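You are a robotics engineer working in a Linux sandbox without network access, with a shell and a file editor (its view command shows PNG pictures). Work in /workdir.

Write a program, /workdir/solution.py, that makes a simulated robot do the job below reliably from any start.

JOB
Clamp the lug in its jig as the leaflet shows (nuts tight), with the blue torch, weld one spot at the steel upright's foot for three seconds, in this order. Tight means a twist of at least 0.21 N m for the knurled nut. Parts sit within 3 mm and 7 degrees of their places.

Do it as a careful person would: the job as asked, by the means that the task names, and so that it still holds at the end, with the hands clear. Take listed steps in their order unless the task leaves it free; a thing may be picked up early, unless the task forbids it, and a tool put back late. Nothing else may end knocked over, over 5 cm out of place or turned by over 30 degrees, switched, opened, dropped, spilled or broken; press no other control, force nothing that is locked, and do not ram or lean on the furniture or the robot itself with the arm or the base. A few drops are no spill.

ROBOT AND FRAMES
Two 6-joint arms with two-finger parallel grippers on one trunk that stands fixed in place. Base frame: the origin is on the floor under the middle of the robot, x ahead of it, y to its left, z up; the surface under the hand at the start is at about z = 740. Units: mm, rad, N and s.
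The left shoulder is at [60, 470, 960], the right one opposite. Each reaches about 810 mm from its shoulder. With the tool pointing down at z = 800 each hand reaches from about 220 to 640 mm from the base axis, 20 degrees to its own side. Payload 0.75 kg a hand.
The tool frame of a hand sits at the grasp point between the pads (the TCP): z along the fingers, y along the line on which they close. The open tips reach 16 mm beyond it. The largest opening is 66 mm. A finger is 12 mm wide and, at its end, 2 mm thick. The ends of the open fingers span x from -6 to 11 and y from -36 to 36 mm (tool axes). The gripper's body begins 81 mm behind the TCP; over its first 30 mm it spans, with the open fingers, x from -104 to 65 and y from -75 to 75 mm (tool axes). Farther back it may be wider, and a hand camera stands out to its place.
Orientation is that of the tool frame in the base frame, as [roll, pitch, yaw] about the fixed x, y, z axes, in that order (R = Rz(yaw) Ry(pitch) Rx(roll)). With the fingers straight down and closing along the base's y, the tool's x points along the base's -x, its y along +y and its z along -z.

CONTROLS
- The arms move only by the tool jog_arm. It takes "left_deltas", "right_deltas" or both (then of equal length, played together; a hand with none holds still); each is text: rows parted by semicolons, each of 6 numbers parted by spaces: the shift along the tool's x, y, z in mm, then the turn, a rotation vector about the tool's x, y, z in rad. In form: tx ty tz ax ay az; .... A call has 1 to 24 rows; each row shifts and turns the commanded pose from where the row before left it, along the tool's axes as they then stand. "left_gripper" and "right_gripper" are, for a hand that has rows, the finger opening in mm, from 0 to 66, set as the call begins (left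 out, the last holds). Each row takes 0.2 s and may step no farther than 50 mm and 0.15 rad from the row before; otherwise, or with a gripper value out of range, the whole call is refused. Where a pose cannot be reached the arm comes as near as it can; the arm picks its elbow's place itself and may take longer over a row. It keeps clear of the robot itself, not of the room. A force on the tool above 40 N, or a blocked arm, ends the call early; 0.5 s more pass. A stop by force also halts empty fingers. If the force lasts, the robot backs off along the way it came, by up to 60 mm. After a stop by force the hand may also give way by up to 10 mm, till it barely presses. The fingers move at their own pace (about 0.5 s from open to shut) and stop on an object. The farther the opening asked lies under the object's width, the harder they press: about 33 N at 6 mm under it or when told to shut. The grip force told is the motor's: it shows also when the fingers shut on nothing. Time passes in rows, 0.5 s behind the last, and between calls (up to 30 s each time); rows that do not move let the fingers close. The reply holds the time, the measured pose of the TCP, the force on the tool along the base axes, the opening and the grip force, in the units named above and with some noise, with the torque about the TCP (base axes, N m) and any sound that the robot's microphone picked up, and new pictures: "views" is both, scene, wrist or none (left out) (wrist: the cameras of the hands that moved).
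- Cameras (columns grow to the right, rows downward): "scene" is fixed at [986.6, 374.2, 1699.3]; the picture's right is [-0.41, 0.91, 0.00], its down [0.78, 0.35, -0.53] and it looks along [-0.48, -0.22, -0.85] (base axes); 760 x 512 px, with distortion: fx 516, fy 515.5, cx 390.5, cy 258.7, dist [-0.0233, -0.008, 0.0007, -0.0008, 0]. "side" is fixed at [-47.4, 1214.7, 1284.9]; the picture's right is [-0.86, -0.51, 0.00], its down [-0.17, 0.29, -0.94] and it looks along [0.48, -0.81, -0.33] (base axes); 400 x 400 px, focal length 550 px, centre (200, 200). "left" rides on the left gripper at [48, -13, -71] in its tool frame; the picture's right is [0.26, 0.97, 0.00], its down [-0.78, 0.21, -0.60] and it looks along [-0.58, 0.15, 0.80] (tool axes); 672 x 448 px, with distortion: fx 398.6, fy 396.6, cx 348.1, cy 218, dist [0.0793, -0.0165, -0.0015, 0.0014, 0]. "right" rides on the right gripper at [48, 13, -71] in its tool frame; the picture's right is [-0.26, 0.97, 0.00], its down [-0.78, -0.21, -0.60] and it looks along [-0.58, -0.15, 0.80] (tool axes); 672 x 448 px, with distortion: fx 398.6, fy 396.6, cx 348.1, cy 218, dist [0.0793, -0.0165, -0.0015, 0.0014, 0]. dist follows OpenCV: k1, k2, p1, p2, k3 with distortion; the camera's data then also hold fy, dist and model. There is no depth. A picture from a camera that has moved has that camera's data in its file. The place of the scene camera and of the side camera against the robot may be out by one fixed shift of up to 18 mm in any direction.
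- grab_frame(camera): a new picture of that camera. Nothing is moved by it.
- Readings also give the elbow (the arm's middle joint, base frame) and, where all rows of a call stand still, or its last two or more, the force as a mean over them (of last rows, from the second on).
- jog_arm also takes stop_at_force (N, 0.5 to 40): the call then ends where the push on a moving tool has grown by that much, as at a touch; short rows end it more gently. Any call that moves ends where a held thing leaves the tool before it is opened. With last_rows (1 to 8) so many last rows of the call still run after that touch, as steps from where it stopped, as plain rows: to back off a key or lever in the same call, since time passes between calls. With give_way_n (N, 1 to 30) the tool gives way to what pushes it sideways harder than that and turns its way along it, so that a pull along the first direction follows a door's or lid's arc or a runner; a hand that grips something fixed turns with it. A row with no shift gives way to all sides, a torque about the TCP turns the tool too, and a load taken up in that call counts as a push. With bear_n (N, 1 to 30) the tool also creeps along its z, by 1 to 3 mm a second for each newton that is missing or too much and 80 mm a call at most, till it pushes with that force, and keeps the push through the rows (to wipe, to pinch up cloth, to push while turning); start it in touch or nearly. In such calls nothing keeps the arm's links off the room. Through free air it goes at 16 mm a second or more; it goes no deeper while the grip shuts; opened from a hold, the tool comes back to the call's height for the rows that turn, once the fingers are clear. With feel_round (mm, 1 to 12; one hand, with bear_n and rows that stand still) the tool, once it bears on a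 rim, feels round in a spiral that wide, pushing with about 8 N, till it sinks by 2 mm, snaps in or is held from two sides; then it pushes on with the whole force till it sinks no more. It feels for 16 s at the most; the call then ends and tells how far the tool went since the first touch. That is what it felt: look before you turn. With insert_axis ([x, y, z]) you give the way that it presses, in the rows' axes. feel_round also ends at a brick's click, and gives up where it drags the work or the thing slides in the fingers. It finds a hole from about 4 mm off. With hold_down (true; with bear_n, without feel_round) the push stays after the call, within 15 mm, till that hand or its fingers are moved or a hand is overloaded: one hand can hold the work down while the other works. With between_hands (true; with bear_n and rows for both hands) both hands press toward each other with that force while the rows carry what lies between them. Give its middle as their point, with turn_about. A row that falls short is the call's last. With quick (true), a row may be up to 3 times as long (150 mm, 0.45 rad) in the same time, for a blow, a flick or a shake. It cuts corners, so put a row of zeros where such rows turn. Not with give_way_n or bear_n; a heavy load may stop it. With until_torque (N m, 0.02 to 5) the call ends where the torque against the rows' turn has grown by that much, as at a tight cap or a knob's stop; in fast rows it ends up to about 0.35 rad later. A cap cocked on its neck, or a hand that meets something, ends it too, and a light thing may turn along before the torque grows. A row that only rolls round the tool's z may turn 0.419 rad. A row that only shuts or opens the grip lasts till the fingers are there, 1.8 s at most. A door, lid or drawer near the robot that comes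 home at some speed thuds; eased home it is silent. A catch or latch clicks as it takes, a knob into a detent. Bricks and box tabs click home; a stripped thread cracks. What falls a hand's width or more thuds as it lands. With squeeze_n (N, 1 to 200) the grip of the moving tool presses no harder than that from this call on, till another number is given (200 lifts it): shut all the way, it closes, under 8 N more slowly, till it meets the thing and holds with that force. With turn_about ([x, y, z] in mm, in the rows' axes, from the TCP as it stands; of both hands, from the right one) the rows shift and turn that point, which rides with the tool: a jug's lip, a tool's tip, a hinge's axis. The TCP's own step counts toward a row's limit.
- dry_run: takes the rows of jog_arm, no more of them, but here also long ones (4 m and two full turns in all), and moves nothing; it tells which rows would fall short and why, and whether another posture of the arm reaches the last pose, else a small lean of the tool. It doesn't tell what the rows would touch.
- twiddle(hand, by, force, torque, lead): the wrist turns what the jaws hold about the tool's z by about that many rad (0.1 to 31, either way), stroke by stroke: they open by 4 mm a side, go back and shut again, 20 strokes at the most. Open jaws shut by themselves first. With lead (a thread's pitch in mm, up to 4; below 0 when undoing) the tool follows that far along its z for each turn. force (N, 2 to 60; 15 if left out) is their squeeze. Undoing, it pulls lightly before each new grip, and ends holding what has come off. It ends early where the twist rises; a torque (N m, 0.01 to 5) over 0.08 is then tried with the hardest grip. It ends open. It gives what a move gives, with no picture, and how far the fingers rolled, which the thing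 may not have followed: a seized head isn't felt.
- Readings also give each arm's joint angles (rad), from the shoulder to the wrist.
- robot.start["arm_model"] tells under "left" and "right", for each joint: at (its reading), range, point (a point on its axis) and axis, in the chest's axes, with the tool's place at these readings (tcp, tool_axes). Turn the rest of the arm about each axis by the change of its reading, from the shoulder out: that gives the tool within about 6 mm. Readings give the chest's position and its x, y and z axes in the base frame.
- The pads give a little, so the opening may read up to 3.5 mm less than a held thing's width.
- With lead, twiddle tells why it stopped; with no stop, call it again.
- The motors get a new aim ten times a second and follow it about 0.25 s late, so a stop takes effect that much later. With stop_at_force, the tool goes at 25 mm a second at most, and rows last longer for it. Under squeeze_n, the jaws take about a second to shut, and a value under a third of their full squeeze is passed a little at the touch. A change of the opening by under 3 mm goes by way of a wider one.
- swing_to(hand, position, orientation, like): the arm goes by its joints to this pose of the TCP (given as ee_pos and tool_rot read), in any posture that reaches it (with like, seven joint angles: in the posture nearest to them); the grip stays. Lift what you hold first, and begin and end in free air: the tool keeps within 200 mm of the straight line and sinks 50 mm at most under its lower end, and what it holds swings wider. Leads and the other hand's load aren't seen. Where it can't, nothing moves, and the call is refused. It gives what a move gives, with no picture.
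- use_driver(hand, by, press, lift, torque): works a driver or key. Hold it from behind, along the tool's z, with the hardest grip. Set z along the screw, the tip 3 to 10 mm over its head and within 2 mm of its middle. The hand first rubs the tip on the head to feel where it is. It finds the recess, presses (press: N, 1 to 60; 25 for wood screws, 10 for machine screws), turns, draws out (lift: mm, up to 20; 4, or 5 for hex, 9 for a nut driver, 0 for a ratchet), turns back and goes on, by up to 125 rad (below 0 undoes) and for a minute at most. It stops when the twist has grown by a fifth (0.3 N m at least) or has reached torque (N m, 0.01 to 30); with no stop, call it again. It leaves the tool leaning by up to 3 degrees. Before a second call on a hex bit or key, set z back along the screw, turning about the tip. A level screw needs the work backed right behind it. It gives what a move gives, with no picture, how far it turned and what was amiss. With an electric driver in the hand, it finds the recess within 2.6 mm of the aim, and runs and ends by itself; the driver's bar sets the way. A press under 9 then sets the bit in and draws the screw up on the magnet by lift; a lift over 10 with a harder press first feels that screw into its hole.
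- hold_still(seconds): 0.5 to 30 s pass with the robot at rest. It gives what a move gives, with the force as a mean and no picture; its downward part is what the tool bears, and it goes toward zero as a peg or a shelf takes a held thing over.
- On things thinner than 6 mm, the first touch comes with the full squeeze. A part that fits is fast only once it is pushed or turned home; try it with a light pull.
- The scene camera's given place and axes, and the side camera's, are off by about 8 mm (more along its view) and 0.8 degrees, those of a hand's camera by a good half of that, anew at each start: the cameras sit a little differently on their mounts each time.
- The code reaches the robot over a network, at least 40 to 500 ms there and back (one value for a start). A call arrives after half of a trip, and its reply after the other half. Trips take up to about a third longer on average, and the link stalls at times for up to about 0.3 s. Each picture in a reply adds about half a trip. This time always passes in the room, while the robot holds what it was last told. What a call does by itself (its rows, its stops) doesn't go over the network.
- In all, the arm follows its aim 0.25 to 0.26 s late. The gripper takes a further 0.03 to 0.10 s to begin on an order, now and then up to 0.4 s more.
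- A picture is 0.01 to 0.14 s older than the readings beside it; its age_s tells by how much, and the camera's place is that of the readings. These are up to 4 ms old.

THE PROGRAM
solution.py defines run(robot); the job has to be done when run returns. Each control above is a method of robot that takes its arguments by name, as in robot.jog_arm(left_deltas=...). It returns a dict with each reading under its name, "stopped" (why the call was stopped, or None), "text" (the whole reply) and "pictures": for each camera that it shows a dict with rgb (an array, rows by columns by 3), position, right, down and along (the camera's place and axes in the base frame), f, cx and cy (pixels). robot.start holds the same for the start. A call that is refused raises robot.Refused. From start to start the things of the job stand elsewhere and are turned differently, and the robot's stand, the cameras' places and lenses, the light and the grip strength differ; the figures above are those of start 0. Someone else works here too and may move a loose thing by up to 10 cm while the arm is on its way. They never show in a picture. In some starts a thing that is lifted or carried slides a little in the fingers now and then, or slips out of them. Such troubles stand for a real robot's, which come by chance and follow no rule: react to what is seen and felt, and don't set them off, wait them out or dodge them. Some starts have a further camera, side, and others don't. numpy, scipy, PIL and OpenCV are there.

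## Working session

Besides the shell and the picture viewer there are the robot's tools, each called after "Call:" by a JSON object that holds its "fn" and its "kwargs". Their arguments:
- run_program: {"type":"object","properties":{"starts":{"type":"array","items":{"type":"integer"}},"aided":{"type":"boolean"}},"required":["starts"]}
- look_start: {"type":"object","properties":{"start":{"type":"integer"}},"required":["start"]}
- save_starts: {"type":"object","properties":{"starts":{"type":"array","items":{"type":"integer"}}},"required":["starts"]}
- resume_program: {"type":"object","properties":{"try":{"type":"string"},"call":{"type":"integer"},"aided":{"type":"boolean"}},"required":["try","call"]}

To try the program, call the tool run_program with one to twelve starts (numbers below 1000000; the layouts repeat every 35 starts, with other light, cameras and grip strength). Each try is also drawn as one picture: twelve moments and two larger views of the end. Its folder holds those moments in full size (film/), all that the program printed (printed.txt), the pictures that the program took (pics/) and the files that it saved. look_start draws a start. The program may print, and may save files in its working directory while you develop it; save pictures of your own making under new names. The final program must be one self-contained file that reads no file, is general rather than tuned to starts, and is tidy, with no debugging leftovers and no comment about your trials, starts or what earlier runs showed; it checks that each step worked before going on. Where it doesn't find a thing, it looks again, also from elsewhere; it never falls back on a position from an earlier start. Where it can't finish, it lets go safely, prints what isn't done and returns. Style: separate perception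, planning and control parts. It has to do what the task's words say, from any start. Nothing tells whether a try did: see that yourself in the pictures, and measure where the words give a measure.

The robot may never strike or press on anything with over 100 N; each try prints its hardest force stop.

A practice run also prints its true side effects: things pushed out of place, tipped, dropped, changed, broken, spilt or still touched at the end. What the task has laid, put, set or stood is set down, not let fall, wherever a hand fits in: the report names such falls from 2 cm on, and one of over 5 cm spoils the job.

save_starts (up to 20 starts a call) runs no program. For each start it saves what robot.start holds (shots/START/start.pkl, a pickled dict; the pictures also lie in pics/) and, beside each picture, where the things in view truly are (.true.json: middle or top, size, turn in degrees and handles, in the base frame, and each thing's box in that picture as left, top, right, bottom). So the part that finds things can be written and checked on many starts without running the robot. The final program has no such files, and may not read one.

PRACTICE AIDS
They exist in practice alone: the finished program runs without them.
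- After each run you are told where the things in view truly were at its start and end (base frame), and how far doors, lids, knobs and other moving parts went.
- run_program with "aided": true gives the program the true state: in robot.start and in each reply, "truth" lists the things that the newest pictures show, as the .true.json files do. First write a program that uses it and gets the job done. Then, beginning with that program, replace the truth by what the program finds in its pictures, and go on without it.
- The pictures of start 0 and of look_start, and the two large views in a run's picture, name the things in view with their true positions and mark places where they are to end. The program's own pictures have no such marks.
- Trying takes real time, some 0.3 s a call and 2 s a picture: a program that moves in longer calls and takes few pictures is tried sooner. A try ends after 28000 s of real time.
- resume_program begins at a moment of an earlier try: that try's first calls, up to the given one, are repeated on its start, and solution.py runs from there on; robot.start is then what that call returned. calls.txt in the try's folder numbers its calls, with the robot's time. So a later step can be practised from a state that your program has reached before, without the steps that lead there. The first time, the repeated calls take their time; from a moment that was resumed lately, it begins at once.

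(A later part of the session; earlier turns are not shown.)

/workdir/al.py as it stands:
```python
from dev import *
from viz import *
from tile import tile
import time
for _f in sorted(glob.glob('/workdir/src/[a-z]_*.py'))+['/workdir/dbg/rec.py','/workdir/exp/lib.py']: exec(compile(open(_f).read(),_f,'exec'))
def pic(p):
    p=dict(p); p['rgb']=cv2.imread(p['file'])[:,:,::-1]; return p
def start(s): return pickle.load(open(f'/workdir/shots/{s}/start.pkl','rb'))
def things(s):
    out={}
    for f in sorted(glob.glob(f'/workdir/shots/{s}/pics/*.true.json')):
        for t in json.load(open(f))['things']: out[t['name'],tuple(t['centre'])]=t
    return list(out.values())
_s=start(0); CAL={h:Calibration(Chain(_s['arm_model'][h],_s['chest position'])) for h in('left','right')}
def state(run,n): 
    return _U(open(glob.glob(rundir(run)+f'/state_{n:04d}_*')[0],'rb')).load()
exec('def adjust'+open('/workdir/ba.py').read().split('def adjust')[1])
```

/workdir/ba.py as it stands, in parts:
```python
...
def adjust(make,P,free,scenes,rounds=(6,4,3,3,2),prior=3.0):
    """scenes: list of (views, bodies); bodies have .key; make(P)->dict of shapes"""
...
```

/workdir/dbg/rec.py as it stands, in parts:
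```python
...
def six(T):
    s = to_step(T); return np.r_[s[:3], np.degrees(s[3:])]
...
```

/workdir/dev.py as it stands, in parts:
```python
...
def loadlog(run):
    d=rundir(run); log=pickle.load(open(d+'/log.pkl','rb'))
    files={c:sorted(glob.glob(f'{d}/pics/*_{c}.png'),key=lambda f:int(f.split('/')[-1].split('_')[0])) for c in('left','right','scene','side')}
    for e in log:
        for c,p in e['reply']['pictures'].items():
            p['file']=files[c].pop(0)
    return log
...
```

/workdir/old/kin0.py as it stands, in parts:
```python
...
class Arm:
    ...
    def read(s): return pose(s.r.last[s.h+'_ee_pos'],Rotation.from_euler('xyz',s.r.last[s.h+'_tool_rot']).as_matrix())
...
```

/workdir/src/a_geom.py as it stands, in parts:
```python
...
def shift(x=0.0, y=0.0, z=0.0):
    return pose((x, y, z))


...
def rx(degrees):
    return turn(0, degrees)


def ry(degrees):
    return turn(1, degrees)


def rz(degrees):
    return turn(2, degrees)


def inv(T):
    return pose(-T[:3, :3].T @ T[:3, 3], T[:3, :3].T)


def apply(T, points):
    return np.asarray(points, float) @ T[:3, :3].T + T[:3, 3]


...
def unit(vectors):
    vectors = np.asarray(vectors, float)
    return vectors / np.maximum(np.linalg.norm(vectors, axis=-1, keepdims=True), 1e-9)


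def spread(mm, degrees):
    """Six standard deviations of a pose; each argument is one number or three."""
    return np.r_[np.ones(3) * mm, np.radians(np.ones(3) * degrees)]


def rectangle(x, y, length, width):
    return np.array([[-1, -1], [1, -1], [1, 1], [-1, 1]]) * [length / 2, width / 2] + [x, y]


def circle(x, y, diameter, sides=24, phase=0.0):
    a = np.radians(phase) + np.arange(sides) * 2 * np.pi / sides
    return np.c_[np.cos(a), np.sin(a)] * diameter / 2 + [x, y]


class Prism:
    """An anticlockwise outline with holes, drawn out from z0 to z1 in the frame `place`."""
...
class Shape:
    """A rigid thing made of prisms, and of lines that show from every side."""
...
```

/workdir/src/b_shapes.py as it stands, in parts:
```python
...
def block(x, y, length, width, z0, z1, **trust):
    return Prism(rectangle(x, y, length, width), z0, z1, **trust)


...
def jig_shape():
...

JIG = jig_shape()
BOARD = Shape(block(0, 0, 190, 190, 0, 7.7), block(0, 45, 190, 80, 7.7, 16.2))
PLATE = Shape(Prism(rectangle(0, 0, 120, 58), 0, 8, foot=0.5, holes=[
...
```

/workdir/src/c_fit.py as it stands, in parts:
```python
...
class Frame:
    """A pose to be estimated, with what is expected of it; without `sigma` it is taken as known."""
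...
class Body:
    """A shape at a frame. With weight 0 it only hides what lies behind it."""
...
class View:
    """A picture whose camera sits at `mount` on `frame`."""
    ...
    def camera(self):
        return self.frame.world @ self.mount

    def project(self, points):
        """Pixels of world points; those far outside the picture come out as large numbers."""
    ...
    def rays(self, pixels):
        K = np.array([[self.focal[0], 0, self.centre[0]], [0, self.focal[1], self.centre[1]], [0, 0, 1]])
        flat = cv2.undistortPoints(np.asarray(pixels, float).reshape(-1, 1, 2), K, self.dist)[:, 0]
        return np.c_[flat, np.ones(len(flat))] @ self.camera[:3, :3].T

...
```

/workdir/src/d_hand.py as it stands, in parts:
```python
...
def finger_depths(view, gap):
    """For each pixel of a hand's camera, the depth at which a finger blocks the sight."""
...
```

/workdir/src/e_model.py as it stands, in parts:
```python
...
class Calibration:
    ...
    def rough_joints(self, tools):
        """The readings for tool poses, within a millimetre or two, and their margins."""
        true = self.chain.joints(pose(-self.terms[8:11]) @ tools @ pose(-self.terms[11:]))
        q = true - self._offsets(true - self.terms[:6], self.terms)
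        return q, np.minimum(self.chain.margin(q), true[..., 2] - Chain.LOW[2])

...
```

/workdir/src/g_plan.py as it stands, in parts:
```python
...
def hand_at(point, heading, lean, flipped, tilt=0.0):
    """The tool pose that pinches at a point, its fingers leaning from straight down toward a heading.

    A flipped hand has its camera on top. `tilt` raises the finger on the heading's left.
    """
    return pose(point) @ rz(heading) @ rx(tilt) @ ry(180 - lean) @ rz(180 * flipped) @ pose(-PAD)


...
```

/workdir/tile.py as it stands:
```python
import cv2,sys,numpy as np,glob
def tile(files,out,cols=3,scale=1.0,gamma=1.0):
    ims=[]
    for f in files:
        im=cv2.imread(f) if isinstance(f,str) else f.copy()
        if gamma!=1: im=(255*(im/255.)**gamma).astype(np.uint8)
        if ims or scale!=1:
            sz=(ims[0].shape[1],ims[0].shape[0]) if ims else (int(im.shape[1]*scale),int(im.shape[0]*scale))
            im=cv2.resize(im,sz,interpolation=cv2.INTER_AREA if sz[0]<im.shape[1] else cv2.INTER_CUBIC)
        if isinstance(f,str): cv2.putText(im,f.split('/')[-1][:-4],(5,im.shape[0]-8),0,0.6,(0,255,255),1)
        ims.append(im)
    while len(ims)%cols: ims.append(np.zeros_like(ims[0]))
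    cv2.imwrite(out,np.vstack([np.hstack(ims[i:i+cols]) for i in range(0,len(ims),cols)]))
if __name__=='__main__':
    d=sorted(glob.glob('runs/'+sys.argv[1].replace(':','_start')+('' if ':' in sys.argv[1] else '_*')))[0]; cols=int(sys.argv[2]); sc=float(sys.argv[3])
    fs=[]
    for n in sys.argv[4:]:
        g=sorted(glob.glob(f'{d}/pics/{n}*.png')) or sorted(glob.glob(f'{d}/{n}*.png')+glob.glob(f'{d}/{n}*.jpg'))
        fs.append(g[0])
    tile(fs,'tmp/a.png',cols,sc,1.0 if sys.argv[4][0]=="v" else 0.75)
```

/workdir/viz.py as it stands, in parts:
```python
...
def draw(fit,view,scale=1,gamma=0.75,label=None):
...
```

```bash
cd /workdir; cat exp/e3.py exp/e4.py exp/e5.py exp/e6.py dev.py viz.py tmp/f.py; ls runs runs/009*/ | head -80
```

```text
def run(robot):
    r=Rec(robot)
    try:
        L=Arm(r,'left'); R=Arm(r,'right'); W=from_truth(r.start['truth']); jig=W['jig'][0]; J=jig.frame.local
        park(L); tour(R,jig); park(R); tour(L,jig)
        for d in (0.00002,0.0003):
            for i in range(5): L._jog([L.command+[0,0,0,0,0,d*10]]); rep(L,'tiny')
        checkpoint('tour',(L,R,W))
        bd=W['board'][0]; pl=W['plate'][0]; onb=[bd,pl]+W['upright']+W['gusset']
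        G=shift(0,0,4)@lean(0,35,1)@shift(-3,0,-14)
        go(L,shift(0,0,70)@L.tool)
        go(L,shift(0,0,100)@pl.frame.world@G); locate(L,onb,'board')
        go(L,shift(0,0,30)@pl.frame.world@G); pl.frame.sigma=spread([2,1,.3],[.1,.1,1]); locate(L,onb,'board',4,2); print('plate on board',six(pl.frame.local))
        T=pl.frame.world@G
        L.glide(shift(0,0,14)@T); rep(L,'over'); L.settle(shift(0,0,12)@T); rep(L,'over')
        L.glide(T,pace=4); rep(L,'down'); L.settle(T,1.0); rep(L,'down')
        checkpoint('atplate',(L,R,W))
        H=inv(L.tool)@pl.frame.world
        L.grip(0); rep(L,'shut'); print(r.last['left_finger_force'])
        L.glide(shift(0,0,25)@T,pace=5); rep(L,'up'); L.glide(shift(0,0,100)@T); rep(L,'up')
        pl.frame=Frame(H,spread(2,[2,5,2])); print('H',six(H))
        seat=J@shift(0,0,JIG_TOP)
        go(L,shift(0,0,100)@seat@inv(H)); rep(L,'carried')
        L.glide(shift(0,0,35)@seat@inv(H)); rep(L,'hover'); sight(L,[jig],'plate',pl); print(truth('plate'))
        L.glide(shift(0,0,12)@seat@inv(pl.frame.local),pace=5); rep(L,'hover'); sight(L,[jig],'plate',pl); print(truth('plate'))
        checkpoint('hover',(L,R,W))
        T=seat@inv(pl.frame.local)
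        for z in (10,8.5,6,3,0,-3):
            L.glide(shift(0,0,z)@T,pace=3,free=z>7); rep(L,f'z{z}')
        sight(L,[jig],'plate',pl); print(truth('plate'))
        L.grip(66); rep(L,'open'); L.glide(shift(0,0,50)@T); pl.frame=Frame(seat); locate(L,[pl,jig],'seated'); print(truth('plate'))
        checkpoint('plate',(L,R,W))
    except Exception: traceback.print_exc()
    finally: r.save()
def run(robot):
    r=Rec(robot,N0)
    try:
        L,R,W=restore(STATE); jig=W['jig'][0]; J=jig.frame.local; ctx=[jig]+W['plate']; W['plate'][0].frame=Frame(J@shift(0,0,20))
        for c,e,h in zip(W['clamp'][::-1],(0,180),(0,180)):
            seat=J@rz(e)@shift(78,0,28)
            pick(L,c,hand_at((-4,0,8),h,35,1),36,[c],'clamp')
            hover(L,c,seat,19.5,ctx,'clamp'); checkpoint('clamphover',(L,R,W))
            lower(L,c,seat,(21,18,15,12,9,6,2,-1),20)
            release(L,c,seat,34,ctx,'clamp'); c.frame=Frame(seat); ctx.append(c)
        park(L); checkpoint('clamps',(L,R,W))
        n=W['nut'][0]; n.frame.local=pose(n.frame.local[:3,3])@rz(50)
        seat=J@shift(-74,0,40)@rz(57)
        pick(R,n,hand_at((0,0,11),0,0,0),44,[n],'nut')
        hover(R,n,seat,7.5,ctx,'nut'); checkpoint('nuthover',(L,R,W))
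        lower(R,n,seat,(9,7,5,3),8); sight(R,ctx,'nut',n); print(truth('nut'))
        checkpoint('nuton',(L,R,W))
        for i in range(2):
            x=r.twiddle(hand='right',by=6.28,force=10,lead=1.25); print(x['text'][:x['text'].find('left_ee_pos')],{k:v for k,v in x.items() if k not in('text','truth','pictures') and not k.startswith(('left','chest'))}); R._note(x); rep(R,'tw'); R.view(); print(truth('nut'))
    except Exception: traceback.print_exc()
    finally: r.save()
def run(robot):
    r=Rec(robot,N0)
    try:
        L,R,W=restore(STATE); jig=W['jig'][0]; J=jig.frame.local; ctx=[jig]+W['plate']+W['clamp']; n=W['nut'][0]
        z=45.7
        def arc(a,b,z,**k):
            return R.follow([R.calibration.joints(J@hand_at((-74,0,z+11),h,0,0)) for h in np.r_[a,np.linspace(a,b,21)]],**k)
        def see():
            n.frame=Frame(J@shift(-74,0,z),spread([.3,.3,3],[1,1,.1])); sight(R,ctx+[n],'nut'); print('   nut',six(inv(J)@n.frame.local),truth('nut')[0]); return n.frame.local[2,3]-740
        a,b=120,-20
        arc(57,b,z-2,free=False); rep(R,'turn')
        for i in range(22):
            arc(b,a,z,opening=40); rep(R,'back')
            if i%2==0: z=see()
            if i in(4,10,12): checkpoint('stroke',(L,R,W))
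            s=arc(a,b,z-1,opening=0,free=False,squeeze_n=15,until_torque=.3); rep(R,'turn')
            if s: print(r.last['text']); break
        R.grip(44); see()
    except Exception: traceback.print_exc()
    finally: r.save()
def run(robot):
    r=Rec(robot); print(time.time()%10000)
    try:
        L=Arm(r,'left'); R=Arm(r,'right')
        go(L,shift(290,560,1020)@lean(20,0)); go(R,shift(250,-650,1020)@lean(-40,0))
        r.grab_frame(camera='scene'); W=from_truth(r.start['truth']); jig=W['jig'][0]; J=jig.frame.local
        park(R); tour(R,jig); c=np.array([*W['torch'][:2],0]); W['views']=[]
        for p,h,l,f in (((0,0,950),0,36,1),((0,-50,870),0,30,1),((0,70,860),0,30,1),((0,0,900),0,0,0),((-60,-50,850),0,20,0),((-60,70,810),0,25,0),((-70,80,790),0,45,0),((-110,-20,830),0,45,0),((-70,-60,820),0,45,0),((-70,-60,900),40,15,0),((0,-90,880),90,0,0),((0,30,860),90,0,0),((0,-90,880),-90,0,0)):
            go(R,hand_at(c+p,h,l,f)); R.view(); W['views'].append((r.n,R.tool))
        checkpoint('torch',(L,R,W))
    except Exception: traceback.print_exc()
    finally: r.save(); print(time.time()%10000)
import json,pickle,glob,cv2,numpy as np
from scipy.spatial.transform import Rotation as Ro
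np.set_printoptions(precision=2,suppress=True,linewidth=170)
class Cam:
    def __init__(s,d):
        s.p=np.array(d['position'],float); R=np.array([d['right'],d['down'],d['along']],float).T
        u,_,v=np.linalg.svd(R); s.R=u@v
        s.K=np.array([[d['f'],0,d['cx']],[0,d.get('fy',d['f']),d['cy']],[0,0,1.]]); s.D=np.array(d.get('dist',[0]*5),float)
        s.rgb=d.get('rgb')
    def proj(s,P):
        X=(np.atleast_2d(P)-s.p)@s.R
        return cv2.projectPoints(X.reshape(-1,1,3).astype(float),np.zeros(3),np.zeros(3),s.K,s.D)[0][:,0]
    def ray(s,uv):
        n=cv2.undistortPoints(np.array(uv,float).reshape(-1,1,2),s.K,s.D)[:,0]
        return np.c_[n,np.ones(len(n))]@s.R.T
    def onz(s,uv,z):
        d=s.ray(uv); return s.p+d*((z-s.p[2])/d[:,2])[:,None]
def load(run,n):
    f=glob.glob(f'/workdir/runs/{run}_*/pics/{n}*.png')[0]
    c=Cam(json.load(open(f[:-4]+'.json'))); c.rgb=cv2.imread(f)[:,:,::-1].copy(); return c
import sys; sys.path.insert(0,'/workdir/old')
def rundir(run): return sorted(glob.glob('/workdir/runs/'+run.replace(':','_start')+('' if ':' in run else '_*')))[0]
def loadlog(run):
    d=rundir(run); log=pickle.load(open(d+'/log.pkl','rb'))
    files={c:sorted(glob.glob(f'{d}/pics/*_{c}.png'),key=lambda f:int(f.split('/')[-1].split('_')[0])) for c in('left','right','scene','side')}
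    for e in log:
        for c,p in e['reply']['pictures'].items():
            p['file']=files[c].pop(0)
    return log
def load(run,n):
    f=sorted(glob.glob(f'{rundir(run)}/pics/{n}*.png'))[0]
    c=Cam(json.load(open(f[:-4]+'.json'))); c.rgb=cv2.imread(f)[:,:,::-1].copy(); return c
import cv2,numpy as np
def draw(fit,view,scale=1,gamma=0.75,label=None):
    im=(255*(view.rgb[:,:,::-1]/255.)**gamma).astype(np.uint8).copy()
    cs,_=cv2.findContours((view.sight>5000).astype(np.uint8),cv2.RETR_LIST,cv2.CHAIN_APPROX_NONE); cv2.drawContours(im,cs,-1,(160,90,0),1)
    if scale!=1: im=cv2.resize(im,None,fx=scale,fy=scale,interpolation=cv2.INTER_CUBIC)
    for t in fit.traces:
        if t.view is not view or not len(t.local): continue
        W=t.body.frame.world
        px=view.project(t.local@W[:3,:3].T+W[:3,3]); m,f=t.match(1.0)
        for p,ff in zip((px+0.5)*scale-0.5,f):
            x,y=int(round(p[0])),int(round(p[1]))
            if 0<=x<im.shape[1]-1 and 0<=y<im.shape[0]-1: im[y:y+2,x:x+2]=(0,255,0) if ff>0.5 else (255,0,255)
    if label: cv2.putText(im,label,(5,im.shape[0]-8),0,0.55,(0,255,255),1)
    return im
def zoom(f,x0,y0,x1,y1,s=4,gamma=0.6,step=20):
    im=cv2.imread(f)[y0:y1,x0:x1]; im=(255*(im/255.)**gamma).astype(np.uint8)
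    im=cv2.resize(im,None,fx=s,fy=s,interpolation=cv2.INTER_CUBIC)
    for x in range(-(-x0//step)*step,x1,step):
        X=int((x-x0+.5)*s); cv2.line(im,(X,0),(X,6),(0,255,255)); cv2.putText(im,str(x),(X-12,18),0,.4,(0,255,255))
        for y in range(-(-y0//step)*step,y1,step): Y=int((y-y0+.5)*s); im[Y-1:Y+1,X-1:X+1]=(0,255,255)
    for y in range(-(-y0//step)*step,y1,step):
        Y=int((y-y0+.5)*s); cv2.line(im,(0,Y),(6,Y),(0,255,255)); cv2.putText(im,str(y),(8,Y+4),0,.4,(0,255,255))
    return im
def scatter(x,y,w=260,h=230):
    im=np.full((h,w,3),255,np.uint8); x=np.array(x); y=np.array(y)
    X=lambda v:int(10+(w-20)*(v-x.min())/(np.ptp(x)+1e-9)); Y=lambda v:int(h-22-(h-32)*(v-y.min())/(np.ptp(y)+1e-9))
    cv2.line(im,(X(0),0),(X(0),h),(200,200,200)); cv2.line(im,(0,Y(0)),(w,Y(0)),(200,200,200)); cv2.rectangle(im,(0,0),(w-1,h-1),(0,0,0))
    cs=cv2.applyColorMap(np.linspace(0,255,len(x)).astype(np.uint8),cv2.COLORMAP_JET)[:,0]
    for a,b,c in zip(x,y,cs): cv2.circle(im,(X(a),Y(b)),2,tuple(int(k) for k in c),-1)
    cv2.putText(im,'x %.1f..%.1f  y %.2f..%.2f'%(x.min(),x.max(),y.min(),y.max()),(4,h-5),0,.42,(0,0,0)); return im
from al import *
def rounded(w,h,r):
    a=np.radians(np.arange(0,91,15)); return np.vstack([np.c_[np.cos(a+k*np.pi/2),np.sin(a+k*np.pi/2)]*r+np.array(s)*[w/2-r,h/2-r] for k,s in enumerate([(1,1),(-1,1),(-1,-1),(1,-1)])])
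P=dict(x0=-113,x1=22,r=7,w=32,tl=34,tw=18,tz=23,cd=20,c1=34,nd=11,n1=82,bx=88,ba=45,z0=24,z1=50,z2=72,zd=16,ze=12,sx=-47,sl=125,sw=62,st=4,f0=-100,f1=6,fy=24,fz=70,fw=5,fl=8)
def make(P):
    g=type('G',(),P); A=ry(90); N=shift(g.bx)@ry(90+g.ba)
    T=Shape(Prism(rounded(32,g.w,g.r),g.x0+6,g.x1-6,place=A,top=0,foot=0),Prism(rounded(24,24,4),g.x0+1,g.x1-1,place=A,sides=0,top=.3,foot=.3),block(0,0,g.tl,g.tw,16,g.tz,sides=0),Prism(circle(0,0,g.cd),g.x1,g.c1,place=A,foot=0),Prism(circle(0,0,g.nd),g.c1,g.n1,place=A,top=0),Prism(circle(0,0,g.zd),g.z0,g.z1,place=N,top=0),Prism(circle(0,0,g.ze),g.z2-3,g.z2,place=N,foot=0))
    S=Shape(block(g.sx,0,g.sl,g.sw,0,g.st,foot=.5),*[block(x,y,g.fl,g.fw,g.fz-3,g.fz,foot=0,sides=0) for x in(g.f0,g.f1) for y in(-g.fy,g.fy)])
    return dict(torch=T,stand=S)
S=make(P); scenes=[]
for run,n in(('009:9',40),('009:10',41)):
    L,R,W=state(run,n); log={e['n']:e for e in loadlog(run)}; c=W['torch']; F0=shift(c[0],round(c[1],-1),740)@rz(90)
    bs=[Body(S['torch'],Frame(F0@shift(0,0,76))),Body(S['stand'],Frame(F0)),Body(JIG,Frame(shift(c[0]-20,round(c[1],-1)+280,740)))]; bs[0].key='torch'; bs[1].key='stand'; vs=[]
    for k,T in W['views']:
        v=View(pic(log[k]['reply']['pictures']['right']),Frame(T,spread(2,.4)),R.mount); v.sight=finger_depths(v,66); vs.append(v)
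    scenes.append((vs,bs))
fits=adjust(make,P,list(P),scenes,(20,16,12,10,8,6,4,4,3,3),6)
tile([draw(fits[0],v) for i,v in enumerate(scenes[0][0]) if i in(1,2,4,6,7,10)],'tmp/a.png',3,.95)
v=scenes[0][0][-1]; print(v.at_height([(270,405),(560,345)],740))
v=scenes[0][0][9]; print(v.at_height([(440,352),(490,385)],740))
runs:
003_start9
004_start0
005_start17
005_start25
006_start17
007_start17
008_start17
009_start10
009_start2
009_start6
009_start9

runs/009_start10/:
calls.txt
film
film.png
log.pkl
pics
printed.txt
solution.py
state_0041_torch.pkl
v0006a_jig.png
v0008a_jig.png
v0010a_jig.png
v0013a_jig.png
v0015a_jig.png

runs/009_start2/:
calls.txt
film
film.png
log.pkl
pics
printed.txt
solution.py
state_0040_torch.pkl
v0006a_jig.png
v0008a_jig.png
v0010a_jig.png
v0013a_jig.png
v0015a_jig.png

runs/009_start6/:
calls.txt
film
film.png
log.pkl
pics
printed.txt
solution.py
state_0042_torch.pkl
v0006a_jig.png
v0008a_jig.png
v0010a_jig.png
v0013a_jig.png
v0015a_jig.png

runs/009_start9/:
calls.txt
film
film.png
log.pkl
pics
printed.txt
solution.py
state_0040_torch.pkl
v0005a_jig.png
v0007a_jig.png
v0009a_jig.png
v0010a_jig.png
v0013a_jig.png
```

View /workdir/start0/pics/000_scene.png

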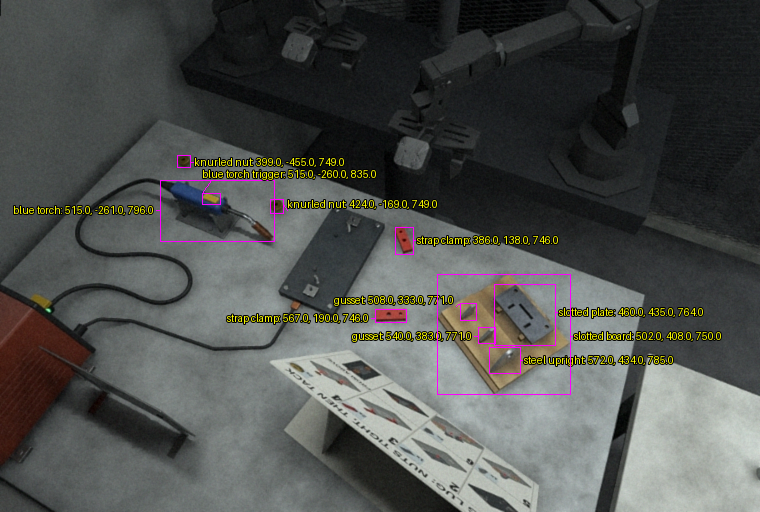

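View /workdir/tmp/a.png

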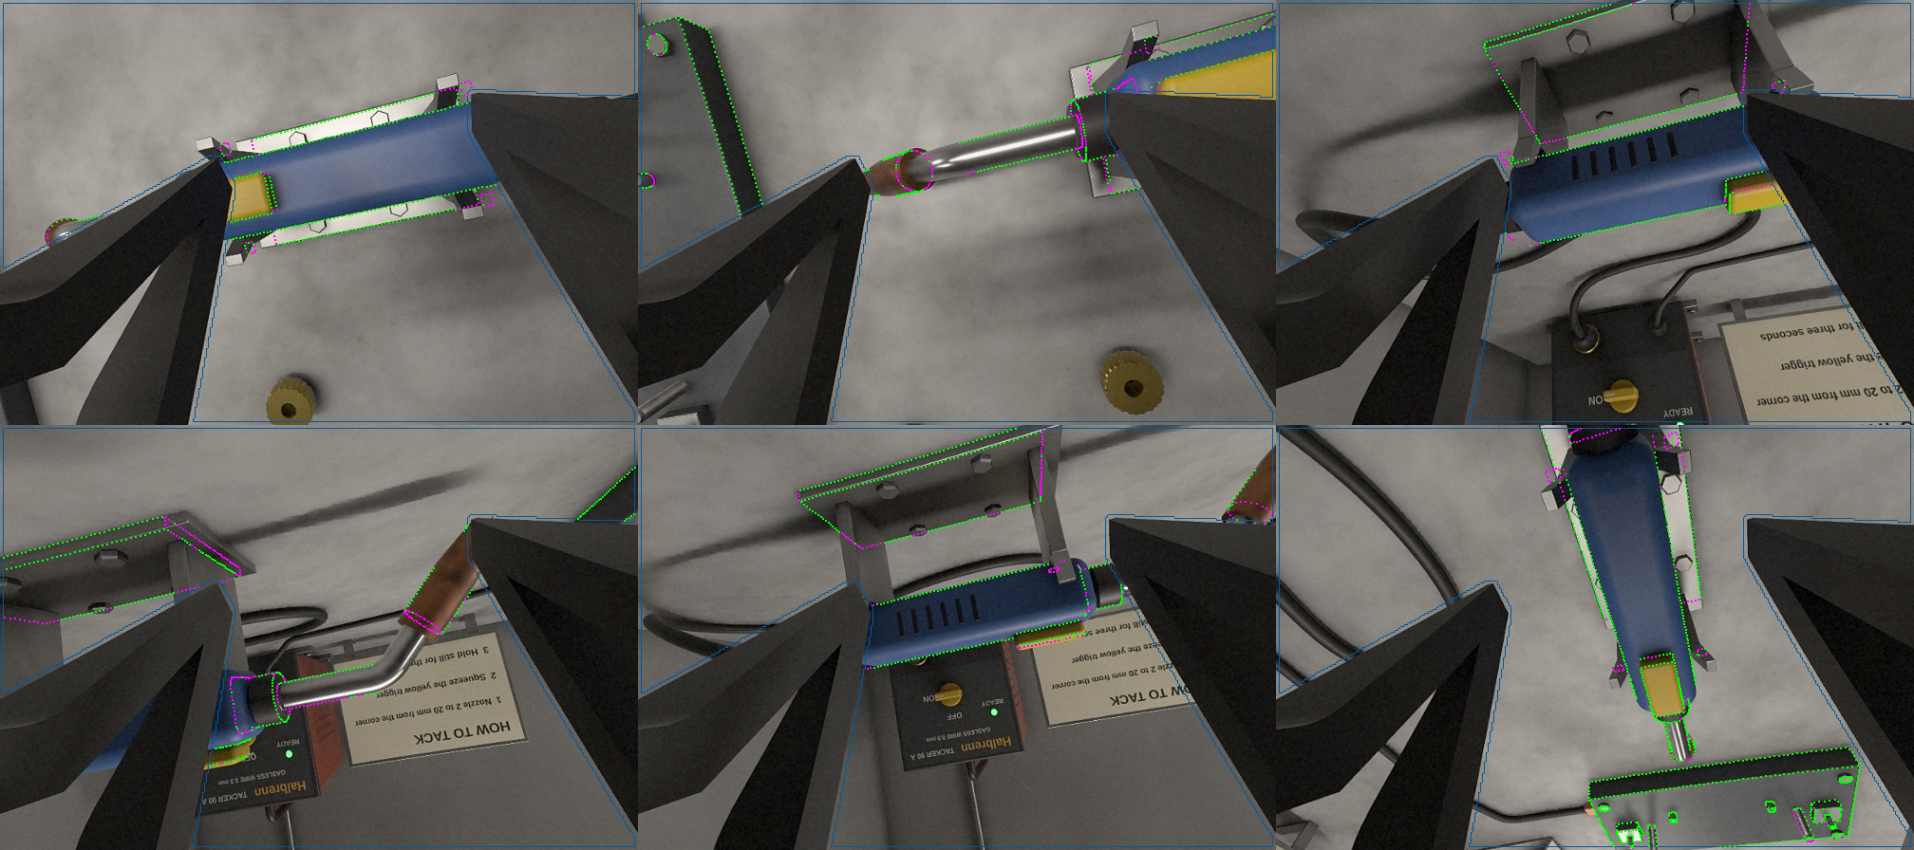

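```bash
cd /workdir; cat > tmp/x.py <<'E'
from al import *
for t in things(0):
    if 'torch' in t['name'] or 'upright' in t['name']: print(t)
L,R,W=state('009:9',40); log={e['n']:e for e in loadlog('009:9')}
vs=[View(pic(log[k]['reply']['pictures']['right']),Frame(T),R.mount) for k,T in W['views']]
c=W['torch']; F0=shift(c[0],round(c[1],-1),740)@rz(90); print(c)
def tri(obs):
    A=np.zeros((3,3));b=np.zeros(3)
    for i,(u,v) in obs:
        d=unit(vs[i].rays([((u%638)/.95,(v%425)/.95)])[0]); M=np.eye(3)-np.outer(d,d); A+=M; b+=M@vs[i].camera[:3,3]
    return apply(inv(F0),np.linalg.solve(A,b))
print('front near prong',tri([(1,(207,146)),(7,(1066,573)),(10,(1588,683))]))
print('front far prong',tri([(1,(235,260)),(10,(1712,665))]))
print('rear near prong',tri([(1,(447,81)),(10,(1550,496))]))
print('rear far prong',tri([(1,(472,212)),(10,(1686,466))]))
print('base front near',tri([(6,(166,515)),(7,(1068,436)),(2,(1070,68))]))
print('base rear near',tri([(4,(1485,46)),(7,(798,495))]))
E
python3 - < tmp/x.py; sed -n '/def adjust/,$p' ba.py
```

```text
{'name': 'steel upright', 'centre': [572.0, 434.0, 785.0], 'size': [70.0, 6.0, 72.0], 'yaw': -33.0, 'tilt': 0, 'foot_top_z': [749.0, 821.0], 'box': [132, 248, 146, 286]}
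{'name': 'blue torch', 'centre': [515.0, -261.0, 796.0], 'size': [283.0, 32.0, 72.0], 'yaw': -90.0, 'tilt': 0, 'foot_top_z': [760.0, 832.0], 'handles': [[515.0, -314.0, 816.0]], 'box': [276, 156, 317, 201]}
{'name': 'blue torch trigger', 'centre': [515.0, -260.0, 835.0], 'handles': [[515.0, -260.0, 840.0]], 'moves': 'slides', 'axis': [0.0, 0.0, -1.0], 'now': -0.0, 'shut_open': [0.0, 5.0], 'box': [293, 160, 303, 166]}
[565.0, -261.0, 796.0]
front near prong [ 18.57 -35.02  60.36]
front far prong [10.24 27.29 78.22]
rear near prong [-92.82 -25.77  73.49]
rear far prong [-91.53  26.84  79.59]
base front near [ 15.09 -17.95 -17.63]
base rear near [-110.26   36.82    6.23]
def adjust(make,P,free,scenes,rounds=(6,4,3,3,2),prior=3.0):
    """scenes: list of (views, bodies); bodies have .key; make(P)->dict of shapes"""
    P0=dict(P)
    for reach in rounds:
        S=make(P); dS=[make({**P,k:P[k]+1e-3}) for k in free]
        n=len(free); A=np.eye(n)/prior**2; b=np.array([P0[k]-P[k] for k in free])/prior**2; fits=[]
        for views,bodies in scenes:
            for bd in bodies:
                if hasattr(bd,'key'): bd.shape=S[bd.key]
            F=Fit(views,bodies,(reach,max(2,reach-1))); fits.append(F)
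            frames=list(dict.fromkeys(f for t in [*views,*bodies] for f in t.frame.free_chain()))
            firm=np.concatenate([f.sigma**-2. for f in frames]); H=np.diag(np.r_[np.zeros(n),firm]); g=np.r_[np.zeros(n),firm*np.concatenate([to_step(inv(f.local)@f.expected) for f in frames])]
            for t in F.traces:
                if not len(t.local): continue
                Jf=Fit._slopes(t,frames); Jp=np.zeros((len(t.local),n))
                if hasattr(t.body,'key'):
                    fl=np.einsum('ni,nij->nj',t.normals,t.view.flow(apply(t.body.frame.world,t.local),t.body.frame)[:,:,:3])
                    for i in range(n):
                        de=(dS[i][t.body.key].edges-S[t.body.key].edges)[t.edge]*1e3
                        Jp[:,i]=(fl*(de[:,:3]*(1-t.share[:,None])+de[:,3:6]*t.share[:,None])).sum(1)
                sc=max(0.6,0.25*reach); m,f=t.match(sc); w=t.weights*f/(2.5*sc)**2; J=np.hstack([Jp,Jf])
                H+=J.T@(J*w[:,None]); g+=J.T@(w*m)
            K=H[:n,n:]@np.linalg.inv(H[n:,n:]); A+=H[:n,:n]-K@H[n:,:n]; b+=g[:n]-K@g[n:]
        C=np.linalg.inv(A)
        for k,d in zip(free,C@b): P[k]+=d
    print(', '.join(f'{k}={P[k]:.2f}({s:.2f})' for k,s in zip(free,np.sqrt(np.diag(C)))))
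    return fits
```

```bash
cd /workdir; cat > tmp/f.py <<'E'
from al import *
def rounded(w,h,r):
    a=np.radians(np.arange(0,91,15)); return np.vstack([np.c_[np.cos(a+k*np.pi/2),np.sin(a+k*np.pi/2)]*r+np.array(s)*[w/2-r,h/2-r] for k,s in enumerate([(1,1),(-1,1),(-1,-1),(1,-1)])])
P=dict(x0=-113,x1=21,r=8.8,w=32,tl=35,tw=16,tz=24,cd=22,c1=37,nd=11.7,n1=80,bx=84,ba=45,z0=27,z1=50,z2=72,zd=18,ze=13,sx=-41,sl=138,sw=70,st=5,f0=-92,f1=10,fy=29,fz=77,fi=24,fiz=80,pw=7,pz=47,vz=54,fl=8,ky=25,kz=62)
def make(P):
    g=type('G',(),P); A=ry(90); N=shift(g.bx)@ry(90+g.ba)
    T=Shape(Prism(rounded(32,g.w,g.r),g.x0+6,g.x1-6,place=A,top=0,foot=0),Prism(rounded(24,24,4),g.x0+1,g.x1-1,place=A,sides=0,top=.3,foot=.3),block(0,0,g.tl,g.tw,16,g.tz,sides=0),Prism(circle(0,0,g.cd),g.x1,g.c1,place=A,foot=0),Prism(circle(0,0,g.nd),g.c1,g.n1,place=A,top=0),Prism(circle(0,0,g.zd),g.z0,g.z1,place=N,top=0),Prism(circle(0,0,g.ze),g.z2-3,g.z2,place=N,foot=0))
    h=np.array([(g.pw,g.st),(g.pw,g.pz),(g.fy,g.fz),(g.fi,g.fiz)]); o=np.vstack([h,[(0,g.vz)],h[::-1]*[-1,1]])
    S=Shape(block(g.sx,0,g.sl,g.sw,0,g.st,foot=.5),*[Prism(o,x-g.fl/2,x+g.fl/2,place=rz(90)@rx(90)) for x in(g.f0,g.f1)])
    return dict(torch=T,stand=S)
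S=make(P); scenes=[]
for run,n in(('009:9',40),('009:10',41)):
    L,R,W=state(run,n); log={e['n']:e for e in loadlog(run)}; c=W['torch']; F0=shift(c[0],round(c[1],-1),740)@rz(90)
    bs=[Body(S['torch'],Frame(F0@shift(0,0,76))),Body(S['stand'],Frame(F0)),Body(JIG,Frame(shift(c[0]-20,round(c[1],-1)+280,740)))]; bs[0].key='torch'; bs[1].key='stand'; vs=[]
    for k,T in W['views']:
        v=View(pic(log[k]['reply']['pictures']['right']),Frame(T,spread(2,.4)),R.mount); v.sight=finger_depths(v,66); vs.append(v)
    scenes.append((vs,bs))
fits=adjust(make,P,list(P),scenes,(12,10,8,6,4,4,3,3),4)
ims=[]
for i in (4,7,9,10,12,3):
    v=scenes[0][0][i]; im=draw(fits[0],v,2,.6); p=v.project(apply(scenes[0][1][1].frame.world,[[-41,0,50]]))[0]*2
    x,y=int(np.clip(p[0]-330,0,1344-660)),int(np.clip(p[1]-260,0,896-520)); ims.append(im[y:y+520,x:x+660])
tile(ims,'tmp/a.png',3,.9)
E
python3 - < tmp/f.py
```

```text
x0=-113.07(0.31), x1=20.85(0.22), r=8.61(0.15), w=32.18(0.08), tl=35.30(0.15), tw=15.62(0.07), tz=22.42(0.08), cd=21.84(0.10), c1=37.60(0.10), nd=11.78(0.07), n1=79.38(3.54), bx=84.01(0.33), ba=44.83(0.33), z0=27.41(0.28), z1=50.65(3.85), z2=71.53(0.59), zd=17.89(0.10), ze=13.93(0.51), sx=-41.49(0.13), sl=137.60(0.21), sw=68.61(0.11), st=4.66(0.07), f0=-92.20(0.15), f1=10.83(0.08), fy=28.42(0.07), fz=76.46(0.14), fi=24.24(0.06), fiz=75.80(0.15), pw=6.87(0.15), pz=47.11(0.41), vz=51.92(0.63), fl=8.15(0.07), ky=25.00(4.00), kz=62.00(4.00)
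```

View /workdir/tmp/a.png

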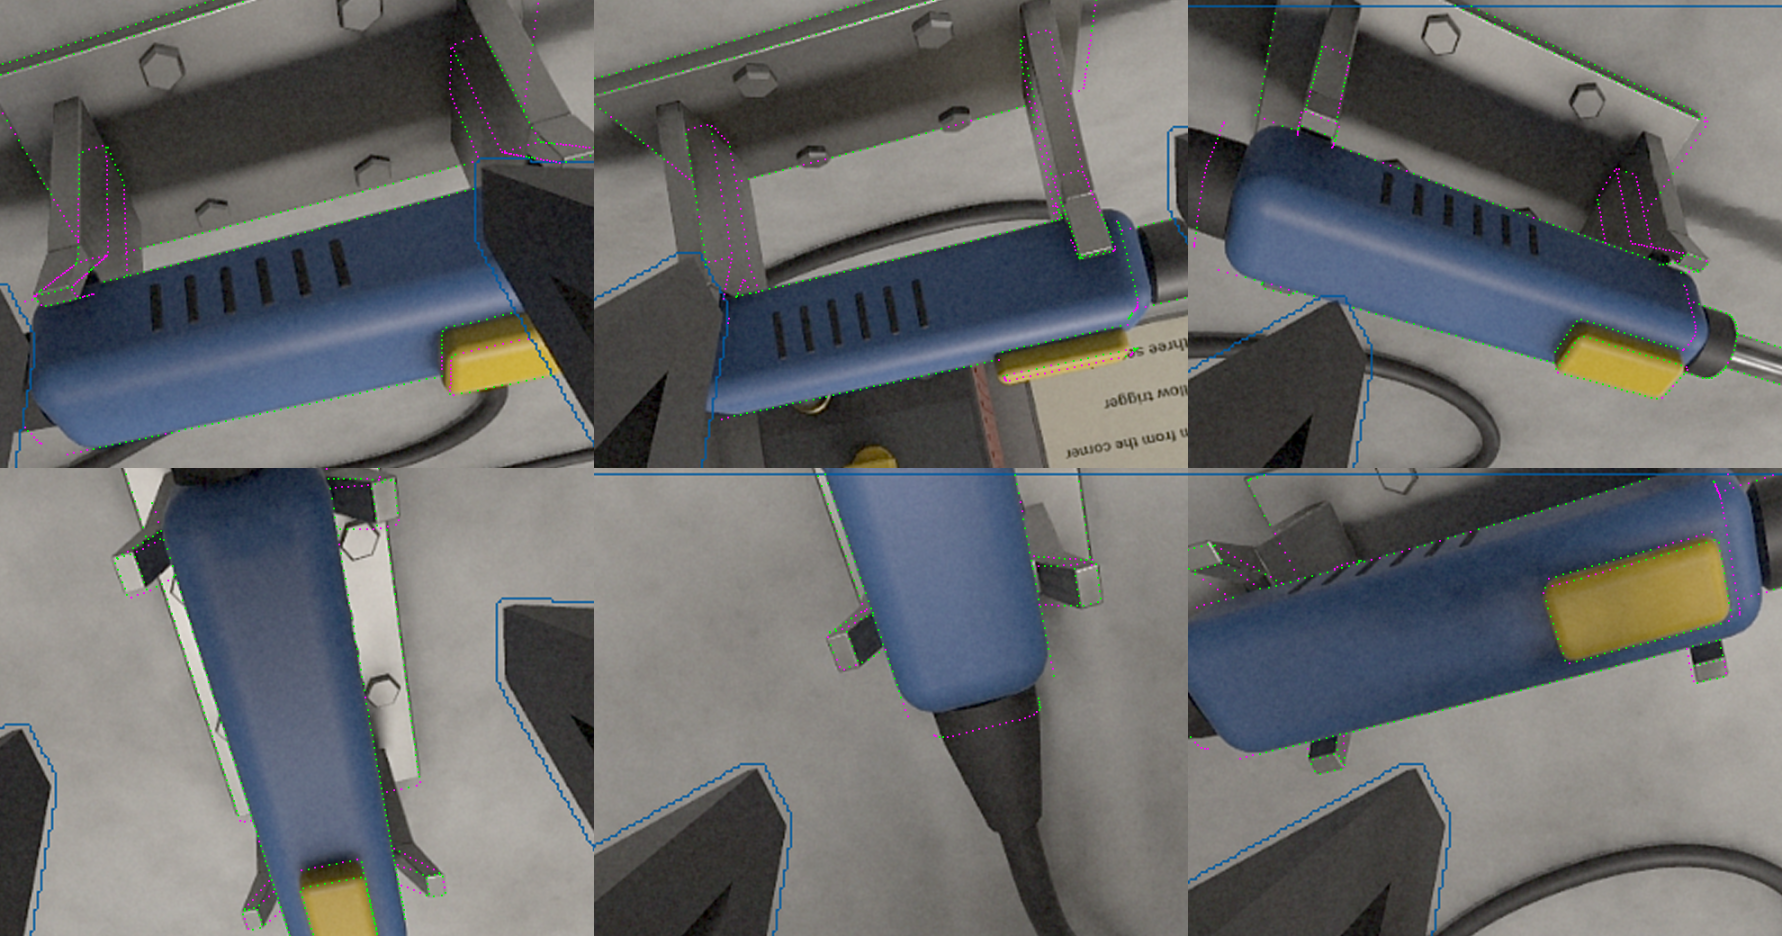

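```bash
cd /workdir; python3 - <<'E'
s=open('src/b_shapes.py').read()
s=s.replace('''JIG = jig_shape()
''','''def torch_shape():
    """The torch's origin lies on the handle's axis under the trigger, and x points to the nozzle."""
    def rounded(size, radius):
        return np.vstack([circle(x, y, 2 * radius, phase=180 + 90 * k)[:7]
                          for k, (x, y) in enumerate(rectangle(0, 0, size - 2 * radius, size - 2 * radius))])
    return Shape(Prism(rounded(32, 8.6), -107, 15, place=ry(90), top=0, foot=0),
                 Prism(rounded(24, 4), -112, 20, place=ry(90), top=0.3, foot=0.3, sides=0),
                 block(0, 0, 35.3, 15.6, 16, 22.4, sides=0),
                 Prism(circle(0, 0, 18), -141, -113, place=ry(90), top=0, foot=0, sides=0),
                 Prism(circle(0, 0, 21.8), 21, 37.6, place=ry(90), foot=0),
                 Prism(circle(0, 0, 11.8), 37.6, 80, place=ry(90), top=0),
                 Prism(circle(0, 0, 17.9), -44, -14, place=NOZZLE, top=0),
                 Prism(circle(0, 0, 13.9), -3, 0, place=NOZZLE, foot=0))


def stand_shape():
    side = np.array([(22, 4.7), (22, 62), (28.4, 76.4), (24.2, 76.4), (17.5, 62), (17.5, 60)])
    fork = np.vstack([side, side[::-1] * [-1, 1]])
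    return Shape(block(-41.5, 0, 137.6, 68.6, 0, 4.7, foot=0.5),
                 *[Prism(fork, x - 4, x + 4, place=rz(90) @ rx(90), top=0.5, foot=0.5) for x in (-92.2, 10.8)])


NOZZLE = shift(84) @ ry(135) @ shift(z=71.5)  # the nozzle's mouth on the torch, with z pointing out of it
CRADLE = shift(z=76)  # the torch in its stand
TORCH = torch_shape()
STAND = stand_shape()
JIG = jig_shape()
''')
open('src/b_shapes.py','w').write(s)
E
cat > tmp/x.py <<'E'
from al import *
for s in range(35):
    th=things(s); to=[t for t in th if t['name']=='blue torch'][0]; J=np.array(to['centre'])+[-20,281,0]
    for t in th:
        if 'leaflet' in t['name']: print(s,J[:2],np.array(t['centre'][:2])-J[:2],t['yaw'],t['size'],t.get('tilt'),end=' | ')
    for t in th:
        if 'board' in t['name']: print(np.array(t['centre'][:2])-J[:2],t['yaw'],end=' | ')
        if 'clamp' in t['name'] : print(np.array(t['centre'][:2])-J[:2],end='')
    print()
L,R,W=state('007:17',133); J=W['jig'][0].frame.world
for b,seat,hs,p in ((W['upright'][0],J@shift(0,-6,28),(0,180),(0,0,57)),(W['gusset'][0],J@shift(25,12,28),(-90,90),(0,0,18)),(W['gusset'][1],J@shift(-25,12,28),(-90,90),(0,0,18))):
    print(six(b.frame.world))
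    for h in hs:
        for l in range(0,60,10):
            for f in(0,1):
                G=hand_at(p,h,l,f); m=[L.calibration.rough_joints(x@G)[1] for x in(b.frame.world,seat)]
                if min(m)>0: print(h,l,f,np.round(m,2))
E
python3 - < tmp/x.py
```

```text
[-109.  118.][ 72. 170.][  7. 388.] -123.0 | 
[ 23. 207.][101. 155.][-35. 381.] -73.0 | 
[129. 245.][ 44. 160.]
[-79. 205.][ 91. 141.][ 47. 412.] -82.0 | 
[ 70. 168.][156. 100.][ -4. 394.] -78.0 | 
[94. 99.][ 68. 208.][-43. 384.] -53.0 | 
[-97. 162.][ 83. 163.][ 39. 377.] -89.0 | 
[-27. 121.][147.  81.][  4. 413.] -104.0 | 
[-30. 132.][ 78. 157.][ 66. 401.] -71.0 | 
[-89. 188.][-10. 167.]
[ -5. 176.][161. 185.][ 61. 389.] -117.0 | 
[-50. 151.][ 89. 192.]
[-134.  121.][-49. 149.]
[-71. 129.][122. 123.][  4. 369.] -54.0 | 
[-82. 220.][-53. 116.][-52. 396.] -109.0 | 
[ -3. 129.][-52. 207.][ 81. 384.] -128.0 | 
[-30. 138.][150. 117.][ 77. 416.] -84.0 | 
[-135.  117.][-18. 170.][ 58. 348.] -67.0 | 
[-104.  155.][-70. 234.][ 76. 417.] -111.0 | 
[-110.  180.][ 26. 185.][ -3. 410.] -68.0 | 
[-148.  151.][ 98. 133.]
[ 53. 160.][206. 109.][-45. 327.] -103.0 | 
22 [445.  20.] [313. 324.] -80.0 [420.0, 193.0, 265.0] 0 | [-128.  161.][-19. 101.][ 44. 259.] -88.0 | 
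23 [445.  20.] [326. 206.] -92.0 [420.0, 193.0, 265.0] 0 | [-53. 135.][137. 205.][-38. 394.] -56.0 | 
[-148.  215.][173. 150.][ 59. 416.] -128.0 | 
[-142.  124.][-40. 130.][ 52. 402.] -123.0 | 
[-36. 161.][ 61. 193.][ 43. 399.] -76.0 | 
[-61. 193.][  6. 179.][-35. 416.] -123.0 | 
[-120.  118.][ 68. 131.][106. 383.] -129.0 | 
[-145.  128.][ -5. 113.][ 11. 342.] -92.0 | 
[-80. 114.][ 38. 124.]
[-64. 253.][126. 160.][ 14. 392.] -83.0 | 
[-48. 115.][140. 100.]
[ -5. 176.][116. 181.][-57. 395.] -104.0 | 
34 [445.  20.] [284. 312.] -102.0 [420.0, 193.0, 265.0] 0 | [-71. 218.][-62. 138.][-56. 388.] -89.0 | 
[517.06 442.45 753.72   0.17   0.27  22.82]
0 0 0 [0.65 0.04]
0 0 1 [0.26 0.12]
0 10 0 [0.55 0.28]
0 10 1 [0.38 0.3 ]
0 20 0 [0.33 0.37]
0 20 1 [0.32 0.38]
0 30 0 [0.17 0.41]
0 30 1 [0.16 0.42]
0 40 0 [0.15 0.43]
0 40 1 [0.15 0.43]
0 50 0 [0.   0.42]
180 0 0 [0.26 0.12]
180 0 1 [0.65 0.04]
[540.88 387.37 753.48  -0.07   0.33 -67.18]
-90 0 0 [0.38 0.05]
-90 0 1 [0.49 0.1 ]
-90 10 0 [0.3  0.23]
-90 10 1 [0.39 0.25]
-90 20 0 [0.26 0.32]
-90 20 1 [0.26 0.33]
-90 30 0 [0.13 0.37]
-90 30 1 [0.09 0.37]
90 0 0 [0.49 0.1 ]
90 0 1 [0.38 0.05]
[563.71 332.3  753.25  -0.07   0.33 -67.18]
-90 0 0 [0.41 0.26]
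-90 0 1 [0.39 0.28]
-90 10 0 [0.3  0.37]
-90 10 1 [0.28 0.39]
-90 20 0 [0.15 0.44]
-90 20 1 [0.12 0.45]
90 0 0 [0.39 0.28]
90 0 1 [0.41 0.26]
90 10 0 [0.48 0.13]
90 10 1 [0.49 0.09]
```

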